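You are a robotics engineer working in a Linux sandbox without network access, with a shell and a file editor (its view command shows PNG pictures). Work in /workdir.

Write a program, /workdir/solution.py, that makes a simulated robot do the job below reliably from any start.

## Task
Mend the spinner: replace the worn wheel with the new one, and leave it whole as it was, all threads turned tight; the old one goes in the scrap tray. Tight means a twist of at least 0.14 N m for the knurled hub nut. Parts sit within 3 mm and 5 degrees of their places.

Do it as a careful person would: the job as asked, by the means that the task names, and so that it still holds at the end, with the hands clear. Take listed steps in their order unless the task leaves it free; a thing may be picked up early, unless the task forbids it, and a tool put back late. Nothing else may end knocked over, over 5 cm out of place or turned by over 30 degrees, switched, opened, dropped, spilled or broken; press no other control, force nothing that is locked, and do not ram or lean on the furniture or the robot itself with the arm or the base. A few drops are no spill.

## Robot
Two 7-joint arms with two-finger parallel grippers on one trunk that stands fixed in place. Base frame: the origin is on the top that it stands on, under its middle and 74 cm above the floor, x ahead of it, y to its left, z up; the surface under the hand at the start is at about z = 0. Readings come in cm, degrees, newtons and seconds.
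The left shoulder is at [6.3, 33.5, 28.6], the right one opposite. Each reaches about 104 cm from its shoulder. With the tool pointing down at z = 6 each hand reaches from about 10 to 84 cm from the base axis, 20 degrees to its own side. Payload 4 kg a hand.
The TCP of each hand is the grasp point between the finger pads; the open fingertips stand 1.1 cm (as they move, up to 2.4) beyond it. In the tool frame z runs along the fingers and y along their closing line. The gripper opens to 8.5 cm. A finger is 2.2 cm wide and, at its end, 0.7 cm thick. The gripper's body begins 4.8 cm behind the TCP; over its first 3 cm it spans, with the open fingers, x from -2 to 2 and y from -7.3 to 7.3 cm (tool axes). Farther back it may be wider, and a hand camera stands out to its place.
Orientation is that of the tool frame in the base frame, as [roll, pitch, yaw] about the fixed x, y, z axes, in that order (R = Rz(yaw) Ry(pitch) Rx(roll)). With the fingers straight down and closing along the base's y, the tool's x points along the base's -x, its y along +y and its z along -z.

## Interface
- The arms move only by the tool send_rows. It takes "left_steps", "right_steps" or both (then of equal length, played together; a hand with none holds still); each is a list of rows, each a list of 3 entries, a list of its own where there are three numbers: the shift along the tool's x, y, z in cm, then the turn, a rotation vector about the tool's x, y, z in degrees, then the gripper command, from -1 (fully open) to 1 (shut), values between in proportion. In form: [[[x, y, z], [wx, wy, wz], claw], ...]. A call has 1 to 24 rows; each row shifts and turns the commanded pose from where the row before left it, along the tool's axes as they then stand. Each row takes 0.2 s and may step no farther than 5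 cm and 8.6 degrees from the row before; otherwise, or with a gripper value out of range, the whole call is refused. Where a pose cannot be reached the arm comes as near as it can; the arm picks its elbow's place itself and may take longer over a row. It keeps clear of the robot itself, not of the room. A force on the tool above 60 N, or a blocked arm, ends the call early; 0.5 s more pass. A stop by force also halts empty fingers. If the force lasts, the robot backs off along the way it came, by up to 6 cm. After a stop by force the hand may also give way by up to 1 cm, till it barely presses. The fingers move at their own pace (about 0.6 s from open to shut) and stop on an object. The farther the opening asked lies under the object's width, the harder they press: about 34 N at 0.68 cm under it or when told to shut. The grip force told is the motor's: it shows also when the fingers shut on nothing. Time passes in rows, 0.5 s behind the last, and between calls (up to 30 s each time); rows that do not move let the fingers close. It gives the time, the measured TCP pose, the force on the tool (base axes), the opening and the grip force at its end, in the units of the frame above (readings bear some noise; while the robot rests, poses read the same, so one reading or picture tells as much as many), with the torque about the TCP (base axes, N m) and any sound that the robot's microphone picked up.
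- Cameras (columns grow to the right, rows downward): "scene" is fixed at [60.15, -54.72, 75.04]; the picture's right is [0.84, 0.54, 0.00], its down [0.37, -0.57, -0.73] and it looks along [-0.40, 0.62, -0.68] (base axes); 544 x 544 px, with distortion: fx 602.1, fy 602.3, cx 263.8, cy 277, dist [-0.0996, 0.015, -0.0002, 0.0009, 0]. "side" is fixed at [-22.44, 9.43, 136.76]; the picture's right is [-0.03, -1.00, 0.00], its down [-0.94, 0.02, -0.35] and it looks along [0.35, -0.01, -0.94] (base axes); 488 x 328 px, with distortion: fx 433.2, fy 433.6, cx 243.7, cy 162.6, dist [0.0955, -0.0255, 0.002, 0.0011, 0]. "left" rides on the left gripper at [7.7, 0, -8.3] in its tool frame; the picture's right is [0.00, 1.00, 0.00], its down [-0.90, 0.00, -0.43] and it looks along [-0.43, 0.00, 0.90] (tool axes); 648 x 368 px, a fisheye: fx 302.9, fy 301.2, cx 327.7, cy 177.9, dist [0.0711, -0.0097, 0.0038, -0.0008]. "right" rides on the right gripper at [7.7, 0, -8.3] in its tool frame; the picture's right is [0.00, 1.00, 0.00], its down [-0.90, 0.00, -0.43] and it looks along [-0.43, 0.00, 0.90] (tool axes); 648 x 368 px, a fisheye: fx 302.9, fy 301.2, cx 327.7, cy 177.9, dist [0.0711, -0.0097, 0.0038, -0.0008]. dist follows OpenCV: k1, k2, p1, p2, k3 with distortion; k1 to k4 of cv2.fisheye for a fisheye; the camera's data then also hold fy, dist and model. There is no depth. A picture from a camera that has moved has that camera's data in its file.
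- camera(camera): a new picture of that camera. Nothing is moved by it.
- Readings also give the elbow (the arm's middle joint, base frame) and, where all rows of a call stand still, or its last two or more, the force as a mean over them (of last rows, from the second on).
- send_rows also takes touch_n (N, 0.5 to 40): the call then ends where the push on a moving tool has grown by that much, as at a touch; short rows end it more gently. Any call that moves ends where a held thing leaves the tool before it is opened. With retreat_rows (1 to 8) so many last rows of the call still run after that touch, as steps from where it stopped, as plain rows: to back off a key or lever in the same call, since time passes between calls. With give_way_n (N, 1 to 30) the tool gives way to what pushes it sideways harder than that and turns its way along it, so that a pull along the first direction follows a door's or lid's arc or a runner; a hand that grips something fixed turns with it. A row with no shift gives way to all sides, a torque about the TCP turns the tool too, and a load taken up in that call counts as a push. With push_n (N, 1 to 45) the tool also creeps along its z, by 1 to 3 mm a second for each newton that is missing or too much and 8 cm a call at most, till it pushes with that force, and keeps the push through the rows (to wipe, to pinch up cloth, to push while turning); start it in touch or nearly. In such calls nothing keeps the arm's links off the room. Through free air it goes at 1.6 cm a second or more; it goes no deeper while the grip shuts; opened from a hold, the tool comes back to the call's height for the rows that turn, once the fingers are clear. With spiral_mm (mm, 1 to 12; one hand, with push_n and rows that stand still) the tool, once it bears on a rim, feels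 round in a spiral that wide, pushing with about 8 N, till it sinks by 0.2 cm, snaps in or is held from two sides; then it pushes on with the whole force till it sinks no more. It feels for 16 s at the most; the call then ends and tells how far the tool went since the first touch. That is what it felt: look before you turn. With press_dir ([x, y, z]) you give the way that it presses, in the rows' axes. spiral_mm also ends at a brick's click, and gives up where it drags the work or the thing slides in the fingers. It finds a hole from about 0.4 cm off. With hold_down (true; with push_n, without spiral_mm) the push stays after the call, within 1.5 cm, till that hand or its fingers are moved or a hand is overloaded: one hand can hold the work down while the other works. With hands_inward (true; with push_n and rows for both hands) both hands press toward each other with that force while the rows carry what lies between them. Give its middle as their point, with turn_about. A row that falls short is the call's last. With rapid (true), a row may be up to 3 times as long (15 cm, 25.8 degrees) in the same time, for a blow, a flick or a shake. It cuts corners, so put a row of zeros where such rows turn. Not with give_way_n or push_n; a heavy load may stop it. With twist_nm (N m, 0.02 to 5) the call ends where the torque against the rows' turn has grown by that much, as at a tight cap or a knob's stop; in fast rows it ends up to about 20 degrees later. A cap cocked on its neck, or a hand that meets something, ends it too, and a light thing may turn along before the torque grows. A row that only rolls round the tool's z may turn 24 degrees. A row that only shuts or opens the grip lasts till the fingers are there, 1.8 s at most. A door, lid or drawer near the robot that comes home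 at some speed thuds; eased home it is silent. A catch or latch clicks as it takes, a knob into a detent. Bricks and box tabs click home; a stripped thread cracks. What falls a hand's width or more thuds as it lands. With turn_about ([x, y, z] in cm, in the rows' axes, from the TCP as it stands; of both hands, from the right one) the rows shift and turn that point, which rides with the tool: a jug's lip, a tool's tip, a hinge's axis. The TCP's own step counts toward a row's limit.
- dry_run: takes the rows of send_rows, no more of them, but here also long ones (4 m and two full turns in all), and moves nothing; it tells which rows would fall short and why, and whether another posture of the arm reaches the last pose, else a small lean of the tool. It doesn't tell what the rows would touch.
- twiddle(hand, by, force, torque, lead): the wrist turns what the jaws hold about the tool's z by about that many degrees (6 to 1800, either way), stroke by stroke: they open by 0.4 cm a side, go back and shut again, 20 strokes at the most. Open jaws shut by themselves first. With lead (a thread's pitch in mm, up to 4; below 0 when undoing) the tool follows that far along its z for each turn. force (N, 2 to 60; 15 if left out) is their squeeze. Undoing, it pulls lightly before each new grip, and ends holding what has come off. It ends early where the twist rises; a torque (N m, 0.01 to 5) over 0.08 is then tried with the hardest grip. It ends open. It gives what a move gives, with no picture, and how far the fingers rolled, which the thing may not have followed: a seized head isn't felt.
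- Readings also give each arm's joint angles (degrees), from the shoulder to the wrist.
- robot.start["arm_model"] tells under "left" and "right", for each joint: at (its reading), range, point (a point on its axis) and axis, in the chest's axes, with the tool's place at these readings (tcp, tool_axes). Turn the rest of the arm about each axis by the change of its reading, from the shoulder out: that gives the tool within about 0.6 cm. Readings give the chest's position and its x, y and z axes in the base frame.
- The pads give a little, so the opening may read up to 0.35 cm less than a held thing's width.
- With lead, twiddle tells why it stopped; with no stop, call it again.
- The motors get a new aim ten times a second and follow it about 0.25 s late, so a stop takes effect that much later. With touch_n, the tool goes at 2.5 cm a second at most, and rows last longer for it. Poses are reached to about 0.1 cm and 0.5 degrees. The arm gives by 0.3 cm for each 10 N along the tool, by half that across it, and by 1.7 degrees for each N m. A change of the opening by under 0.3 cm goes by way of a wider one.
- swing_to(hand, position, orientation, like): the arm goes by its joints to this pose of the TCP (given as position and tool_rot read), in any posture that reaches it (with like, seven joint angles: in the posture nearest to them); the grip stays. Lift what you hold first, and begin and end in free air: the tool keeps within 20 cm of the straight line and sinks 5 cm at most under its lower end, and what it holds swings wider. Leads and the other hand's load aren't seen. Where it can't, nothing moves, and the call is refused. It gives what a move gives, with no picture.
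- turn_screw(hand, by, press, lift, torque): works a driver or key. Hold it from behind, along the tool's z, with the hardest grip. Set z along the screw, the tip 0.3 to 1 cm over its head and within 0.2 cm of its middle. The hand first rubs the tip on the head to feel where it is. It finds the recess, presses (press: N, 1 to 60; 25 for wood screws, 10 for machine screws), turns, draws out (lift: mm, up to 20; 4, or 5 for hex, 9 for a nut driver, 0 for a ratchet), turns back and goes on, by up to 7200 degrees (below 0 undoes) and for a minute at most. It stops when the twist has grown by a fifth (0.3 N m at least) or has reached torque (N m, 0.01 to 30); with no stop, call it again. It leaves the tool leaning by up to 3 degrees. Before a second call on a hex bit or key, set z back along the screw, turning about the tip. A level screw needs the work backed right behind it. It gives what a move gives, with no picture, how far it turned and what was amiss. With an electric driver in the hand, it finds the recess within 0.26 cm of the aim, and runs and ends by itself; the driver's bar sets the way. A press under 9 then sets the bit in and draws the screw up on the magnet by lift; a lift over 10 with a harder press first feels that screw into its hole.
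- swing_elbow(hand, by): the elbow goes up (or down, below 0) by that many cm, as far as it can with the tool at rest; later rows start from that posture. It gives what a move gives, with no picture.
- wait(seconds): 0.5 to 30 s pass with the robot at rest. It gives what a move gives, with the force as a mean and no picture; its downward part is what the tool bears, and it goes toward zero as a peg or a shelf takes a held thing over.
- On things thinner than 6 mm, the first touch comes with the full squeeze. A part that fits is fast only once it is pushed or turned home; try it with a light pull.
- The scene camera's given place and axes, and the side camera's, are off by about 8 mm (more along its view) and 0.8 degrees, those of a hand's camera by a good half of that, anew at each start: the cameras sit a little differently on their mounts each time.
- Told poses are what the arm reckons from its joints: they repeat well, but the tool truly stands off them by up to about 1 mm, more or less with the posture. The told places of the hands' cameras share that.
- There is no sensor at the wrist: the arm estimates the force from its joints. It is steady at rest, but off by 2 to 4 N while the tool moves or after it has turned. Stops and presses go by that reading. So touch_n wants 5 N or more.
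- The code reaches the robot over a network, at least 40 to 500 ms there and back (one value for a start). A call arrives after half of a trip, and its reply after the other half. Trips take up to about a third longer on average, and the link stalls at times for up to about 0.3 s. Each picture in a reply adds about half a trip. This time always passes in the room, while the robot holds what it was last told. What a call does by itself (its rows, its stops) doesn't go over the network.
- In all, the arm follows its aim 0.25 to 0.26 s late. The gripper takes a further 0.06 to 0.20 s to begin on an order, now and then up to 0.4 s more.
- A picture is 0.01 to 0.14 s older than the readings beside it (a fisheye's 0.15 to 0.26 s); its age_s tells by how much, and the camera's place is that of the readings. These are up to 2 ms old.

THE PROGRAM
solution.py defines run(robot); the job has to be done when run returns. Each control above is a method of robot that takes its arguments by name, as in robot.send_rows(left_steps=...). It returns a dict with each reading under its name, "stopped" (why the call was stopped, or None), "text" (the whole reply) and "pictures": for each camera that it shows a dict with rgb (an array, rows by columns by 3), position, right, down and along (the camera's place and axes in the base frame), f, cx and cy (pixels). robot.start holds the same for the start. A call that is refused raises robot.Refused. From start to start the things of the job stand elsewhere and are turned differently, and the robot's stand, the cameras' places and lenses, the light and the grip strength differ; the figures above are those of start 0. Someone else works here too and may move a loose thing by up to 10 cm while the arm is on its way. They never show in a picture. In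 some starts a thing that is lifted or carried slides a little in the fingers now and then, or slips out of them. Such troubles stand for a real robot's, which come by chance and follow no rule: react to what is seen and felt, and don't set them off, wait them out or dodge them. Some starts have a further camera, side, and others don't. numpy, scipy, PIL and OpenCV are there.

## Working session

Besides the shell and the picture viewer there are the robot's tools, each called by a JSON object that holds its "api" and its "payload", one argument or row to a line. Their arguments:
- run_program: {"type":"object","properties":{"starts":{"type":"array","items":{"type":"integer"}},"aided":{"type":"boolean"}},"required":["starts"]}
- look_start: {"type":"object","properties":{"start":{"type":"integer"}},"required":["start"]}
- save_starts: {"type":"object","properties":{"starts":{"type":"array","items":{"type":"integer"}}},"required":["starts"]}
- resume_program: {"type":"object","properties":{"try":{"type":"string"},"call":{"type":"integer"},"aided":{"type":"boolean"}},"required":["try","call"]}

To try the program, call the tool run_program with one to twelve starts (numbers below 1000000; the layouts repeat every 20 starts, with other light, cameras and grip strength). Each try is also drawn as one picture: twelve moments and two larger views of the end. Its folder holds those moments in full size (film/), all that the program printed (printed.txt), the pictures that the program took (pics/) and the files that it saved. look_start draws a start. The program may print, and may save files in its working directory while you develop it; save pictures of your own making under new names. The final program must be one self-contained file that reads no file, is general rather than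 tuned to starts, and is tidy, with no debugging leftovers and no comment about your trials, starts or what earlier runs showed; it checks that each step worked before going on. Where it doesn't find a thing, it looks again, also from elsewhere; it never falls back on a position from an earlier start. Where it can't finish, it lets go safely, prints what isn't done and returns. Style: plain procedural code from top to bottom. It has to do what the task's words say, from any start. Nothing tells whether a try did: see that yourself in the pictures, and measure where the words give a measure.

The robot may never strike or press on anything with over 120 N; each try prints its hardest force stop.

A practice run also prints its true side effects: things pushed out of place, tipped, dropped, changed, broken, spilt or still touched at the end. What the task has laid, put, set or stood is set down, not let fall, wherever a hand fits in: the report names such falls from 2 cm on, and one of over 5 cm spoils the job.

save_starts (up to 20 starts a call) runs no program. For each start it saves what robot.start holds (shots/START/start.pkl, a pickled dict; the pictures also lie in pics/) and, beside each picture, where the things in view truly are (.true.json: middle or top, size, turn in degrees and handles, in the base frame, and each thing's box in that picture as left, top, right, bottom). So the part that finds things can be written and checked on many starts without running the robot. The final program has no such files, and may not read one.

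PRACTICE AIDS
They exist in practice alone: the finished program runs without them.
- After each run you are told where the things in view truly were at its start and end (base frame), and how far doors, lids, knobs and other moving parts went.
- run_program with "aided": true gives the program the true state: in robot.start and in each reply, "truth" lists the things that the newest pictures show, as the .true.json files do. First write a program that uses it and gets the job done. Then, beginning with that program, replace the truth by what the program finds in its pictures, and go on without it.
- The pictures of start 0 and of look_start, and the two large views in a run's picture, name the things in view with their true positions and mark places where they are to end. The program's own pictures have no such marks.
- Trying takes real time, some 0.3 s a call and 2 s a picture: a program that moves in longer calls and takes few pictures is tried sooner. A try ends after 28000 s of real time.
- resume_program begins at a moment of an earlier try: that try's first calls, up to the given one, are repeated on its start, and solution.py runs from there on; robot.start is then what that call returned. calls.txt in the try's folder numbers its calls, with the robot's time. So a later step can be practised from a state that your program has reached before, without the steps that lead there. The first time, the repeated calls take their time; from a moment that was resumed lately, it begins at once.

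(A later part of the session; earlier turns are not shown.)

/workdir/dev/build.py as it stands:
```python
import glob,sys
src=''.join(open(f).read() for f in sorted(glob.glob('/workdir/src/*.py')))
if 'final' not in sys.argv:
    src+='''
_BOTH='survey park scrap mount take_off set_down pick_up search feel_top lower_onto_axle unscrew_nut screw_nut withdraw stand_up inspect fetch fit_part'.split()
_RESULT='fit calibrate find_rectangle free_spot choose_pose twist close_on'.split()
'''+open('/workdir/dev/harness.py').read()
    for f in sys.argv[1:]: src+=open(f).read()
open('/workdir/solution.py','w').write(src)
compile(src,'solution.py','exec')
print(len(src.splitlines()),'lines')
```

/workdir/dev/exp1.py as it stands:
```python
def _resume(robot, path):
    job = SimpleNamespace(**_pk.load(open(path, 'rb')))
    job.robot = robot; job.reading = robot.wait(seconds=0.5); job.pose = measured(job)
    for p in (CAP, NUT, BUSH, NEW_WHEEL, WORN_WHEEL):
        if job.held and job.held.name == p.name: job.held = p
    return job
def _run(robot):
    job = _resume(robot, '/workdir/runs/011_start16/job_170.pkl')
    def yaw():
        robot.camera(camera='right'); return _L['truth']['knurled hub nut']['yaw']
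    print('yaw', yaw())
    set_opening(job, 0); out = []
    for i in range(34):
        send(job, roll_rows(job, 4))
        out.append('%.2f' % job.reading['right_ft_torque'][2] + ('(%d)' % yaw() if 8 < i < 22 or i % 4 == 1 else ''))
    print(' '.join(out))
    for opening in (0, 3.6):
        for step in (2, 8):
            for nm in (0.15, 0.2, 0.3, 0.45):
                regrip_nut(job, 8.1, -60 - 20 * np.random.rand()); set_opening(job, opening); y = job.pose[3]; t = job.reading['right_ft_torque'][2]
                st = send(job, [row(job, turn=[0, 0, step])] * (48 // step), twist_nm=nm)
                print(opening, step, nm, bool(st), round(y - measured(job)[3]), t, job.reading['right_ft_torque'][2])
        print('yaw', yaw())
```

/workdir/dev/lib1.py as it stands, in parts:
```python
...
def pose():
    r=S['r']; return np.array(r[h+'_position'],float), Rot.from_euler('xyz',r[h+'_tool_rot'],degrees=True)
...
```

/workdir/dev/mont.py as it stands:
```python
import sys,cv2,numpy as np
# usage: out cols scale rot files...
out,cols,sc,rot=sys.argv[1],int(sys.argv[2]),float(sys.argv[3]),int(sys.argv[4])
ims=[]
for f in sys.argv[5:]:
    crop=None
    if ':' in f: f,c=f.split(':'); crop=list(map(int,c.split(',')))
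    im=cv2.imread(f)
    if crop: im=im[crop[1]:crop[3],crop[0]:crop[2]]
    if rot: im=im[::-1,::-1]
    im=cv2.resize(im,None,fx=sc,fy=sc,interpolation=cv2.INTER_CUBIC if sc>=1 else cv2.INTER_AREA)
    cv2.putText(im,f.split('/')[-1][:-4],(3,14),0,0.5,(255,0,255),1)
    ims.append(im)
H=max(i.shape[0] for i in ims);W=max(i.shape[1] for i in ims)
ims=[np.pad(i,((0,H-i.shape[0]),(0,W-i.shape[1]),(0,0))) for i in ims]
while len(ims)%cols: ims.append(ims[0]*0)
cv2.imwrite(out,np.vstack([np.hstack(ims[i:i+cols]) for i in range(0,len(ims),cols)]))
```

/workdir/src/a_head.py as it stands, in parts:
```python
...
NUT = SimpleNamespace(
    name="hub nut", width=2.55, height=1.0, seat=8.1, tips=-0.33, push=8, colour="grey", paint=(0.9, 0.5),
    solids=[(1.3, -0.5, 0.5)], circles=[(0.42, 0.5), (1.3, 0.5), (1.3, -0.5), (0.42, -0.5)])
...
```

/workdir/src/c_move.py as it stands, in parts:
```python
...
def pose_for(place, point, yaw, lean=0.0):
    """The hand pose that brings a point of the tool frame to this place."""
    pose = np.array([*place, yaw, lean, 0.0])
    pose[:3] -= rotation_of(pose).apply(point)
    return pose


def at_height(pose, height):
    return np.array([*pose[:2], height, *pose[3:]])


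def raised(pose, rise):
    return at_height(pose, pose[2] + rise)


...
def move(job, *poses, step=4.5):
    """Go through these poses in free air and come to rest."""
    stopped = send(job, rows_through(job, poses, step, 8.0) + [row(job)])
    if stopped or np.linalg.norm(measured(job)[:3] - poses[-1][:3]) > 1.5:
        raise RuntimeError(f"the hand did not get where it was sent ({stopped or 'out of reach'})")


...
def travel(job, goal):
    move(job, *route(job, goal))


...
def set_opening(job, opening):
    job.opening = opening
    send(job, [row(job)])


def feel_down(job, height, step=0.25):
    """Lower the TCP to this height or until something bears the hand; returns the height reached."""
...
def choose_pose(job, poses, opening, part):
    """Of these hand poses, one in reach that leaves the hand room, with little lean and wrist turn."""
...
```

{"api": "resume_program", "payload": {
  "try": "011_start16",
  "call": 203,
  "aided": true
}}

```text
start 16: the program ran to its end; ended at 604 s after 122 calls; force stops 0; side effects: none; picture: runs/012_start16/film.png
truly, at the start (base frame, cm): new wheel middle [3.4, 12.9, 1.0], turned -20.0 degrees; hub cap middle [27.0, 7.0, 8.0], turned -90.0 degrees; worn wheel middle [27.0, 7.0, 5.8], turned -90.0 degrees; scrap tray top [32.0, -20.0, 0.4], turned -90.0 degrees; leaflet middle [57.0, -4.2, 13.3], turned -86.0 degrees; scrap tray middle [32.0, -20.0, 1.3], turned -90.0 degrees
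truly, at the end (base frame, cm): new wheel middle [27.0, 7.0, 5.8], turned -80.0 degrees; brass axle bush middle [27.0, 7.0, 6.7], turned -85.0 degrees; knurled hub nut middle [27.0, 7.0, 8.1], turned 51.0 degrees; hub cap middle [17.0, 11.0, 1.1], turned -119.0 degrees; worn wheel middle [31.8, -19.7, 1.4], turned -44.0 degrees; scrap tray top [32.0, -20.0, 0.4], turned -90.0 degrees; scrap tray middle [32.0, -20.0, 1.3], turned -90.0 degrees; leaflet middle [57.0, -4.2, 13.3], turned -86.0 degrees
yaw 101.0
-0.06 -0.06(94) -0.12 -0.01 -0.08 -0.12(78) -0.16 -0.07 -0.06 -0.08(68) 0.07(66) 0.06(62) 0.14(59) 0.14(55) 0.10(52) 0.23(50) 0.30(50) 0.16(50) 0.06(50) 0.00(50) -0.07(50) -0.05(50) 0.19 0.27 0.14 0.20(50) 0.18 0.05 -0.06 -0.02(50) 0.35 0.25 0.28 0.14(50)
0 2 0.15 True 1 0.0 -0.24
0 2 0.2 True 0 0.0 -0.14
0 2 0.3 True 20 -0.1 -0.02
0 2 0.45 True 43 0.09 0.05
0 8 0.15 True 3 -0.16 -0.18
0 8 0.2 True 1 0.12 0.02
0 8 0.3 True 18 0.03 -0.08
0 8 0.45 False 48 0.13 -0.1
yaw 51.0
3.6 2 0.15 False 48 -0.08 0.04
3.6 2 0.2 False 48 0.07 -0.17
3.6 2 0.3 False 48 0.04 -0.16
3.6 2 0.45 False 48 -0.24 0.1
3.6 8 0.15 False 48 0.15 -0.03
3.6 8 0.2 False 48 -0.08 -0.08
3.6 8 0.3 False 48 -0.03 0.0
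3.6 8 0.45 False 48 0.15 -0.23
yaw 51.0
sim 602.7 real 142 calls 122
```

```bash
cd /workdir && python - <<'EOF'
s=open('dev/exp1.py').read()
a=s.index('def _run(robot)')
open('dev/harness.py','a').write(s[:a])
open('dev/exp1.py','w').write('''
def _run(robot):
    job = _resume(robot, '/workdir/runs/011_start16/job_170.pkl')
    job.held=None
    move(job, at_height(job.pose, 16)); set_opening(job, 2)
    for lean in (-30,-36,-42,-48,60,66,72,78):
        spot=[18,-6,0] if lean<0 else [22,-6,0]
        yaws=[-45,-60,-30,-75] if lean<0 else [0,15]
        try: pose = choose_pose(job, [pose_for(spot, [-1.1*np.sign(lean),0,2.43], y, lean) for y in yaws], 2, NUT)
        except RuntimeError as e: print(lean,e); continue
        travel(job, raised(pose, 5))
        z = feel_down(job, pose[2]-0.5)
        print(lean, pose[3], 'touch above tip height %.2f' % (z - pose[2]), job.reading['right_joint angles'], job.reading['right_elbow'])
        robot.camera(camera='scene')
        move(job, raised(pose, 5))
''')
EOF
python dev/build.py dev/exp1.py
```

```text
859 lines
```

{"api": "resume_program", "payload": {
  "try": "011_start16",
  "call": 203,
  "aided": true
}}

```text
start 16: the program ran to its end; ended at 534 s after 52 calls; force stops 0; side effects: none; picture: runs/013_start16/film.png
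truly, at the start (base frame, cm): new wheel middle [3.4, 12.9, 1.0], turned -20.0 degrees; hub cap middle [27.0, 7.0, 8.0], turned -90.0 degrees; worn wheel middle [27.0, 7.0, 5.8], turned -90.0 degrees; scrap tray top [32.0, -20.0, 0.4], turned -90.0 degrees; leaflet middle [57.0, -4.2, 13.3], turned -86.0 degrees; scrap tray middle [32.0, -20.0, 1.3], turned -90.0 degrees
truly, at the end (base frame, cm): new wheel middle [27.0, 7.0, 5.8], turned -80.0 degrees; brass axle bush middle [27.0, 7.0, 6.7], turned -85.0 degrees; knurled hub nut middle [27.0, 7.0, 8.2], turned 101.0 degrees; hub cap middle [17.0, 11.0, 1.1], turned -119.0 degrees; worn wheel middle [31.8, -19.7, 1.4], turned -44.0 degrees; scrap tray top [32.0, -20.0, 0.4], turned -90.0 degrees; scrap tray middle [32.0, -20.0, 1.3], turned -90.0 degrees; leaflet middle [62.7, -4.4, 13.3], turned -94.0 degrees
-30 -75.0 touch above tip height -0.00 [49.2, 57.9, -47.7, 109.1, 48.4, 72.2, -20.9] [29.7, -6.71, 51.31]
-36 -75.0 touch above tip height -0.03 [52.8, 60.9, -45.5, 103.4, 45.8, 78.3, -19.1] [28.69, -4.28, 49.5]
-42 -75.0 touch above tip height -0.01 [56.3, 64.0, -43.4, 98.1, 44.1, 84.1, -17.9] [27.5, -2.1, 47.39]
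-48 -60.0 touch above tip height -0.01 [64.3, 66.9, -42.7, 98.3, 49.1, 89.5, -14.8] [23.39, 1.39, 45.5]
60 15.0 touch above tip height -0.06 [6.2, 99.8, -82.3, 78.7, 41.5, 101.3, 107.7] [47.39, -29.58, 22.0]
66 15.0 touch above tip height -0.05 [7.5, 100.4, -78.0, 73.4, 36.2, 103.5, 112.5] [47.29, -28.61, 21.59]
72 15.0 touch above tip height 0.53 [8.8, 100.4, -74.1, 69.2, 30.8, 105.7, 116.4] [47.2, -27.7, 21.61]
78 15.0 touch above tip height 1.76 [10.7, 100.8, -70.4, 64.6, 24.9, 109.6, 119.3] [46.91, -26.2, 21.32]
sim 533.2 real 81 calls 52
```

```bash
cd /workdir && python dev/mont.py pics/a.png 3 0.7 0 $(ls runs/013_start16/pics/*scene.png | tail -8 | sed -n '3p;5p;8p')
```

```text
(no output)
```

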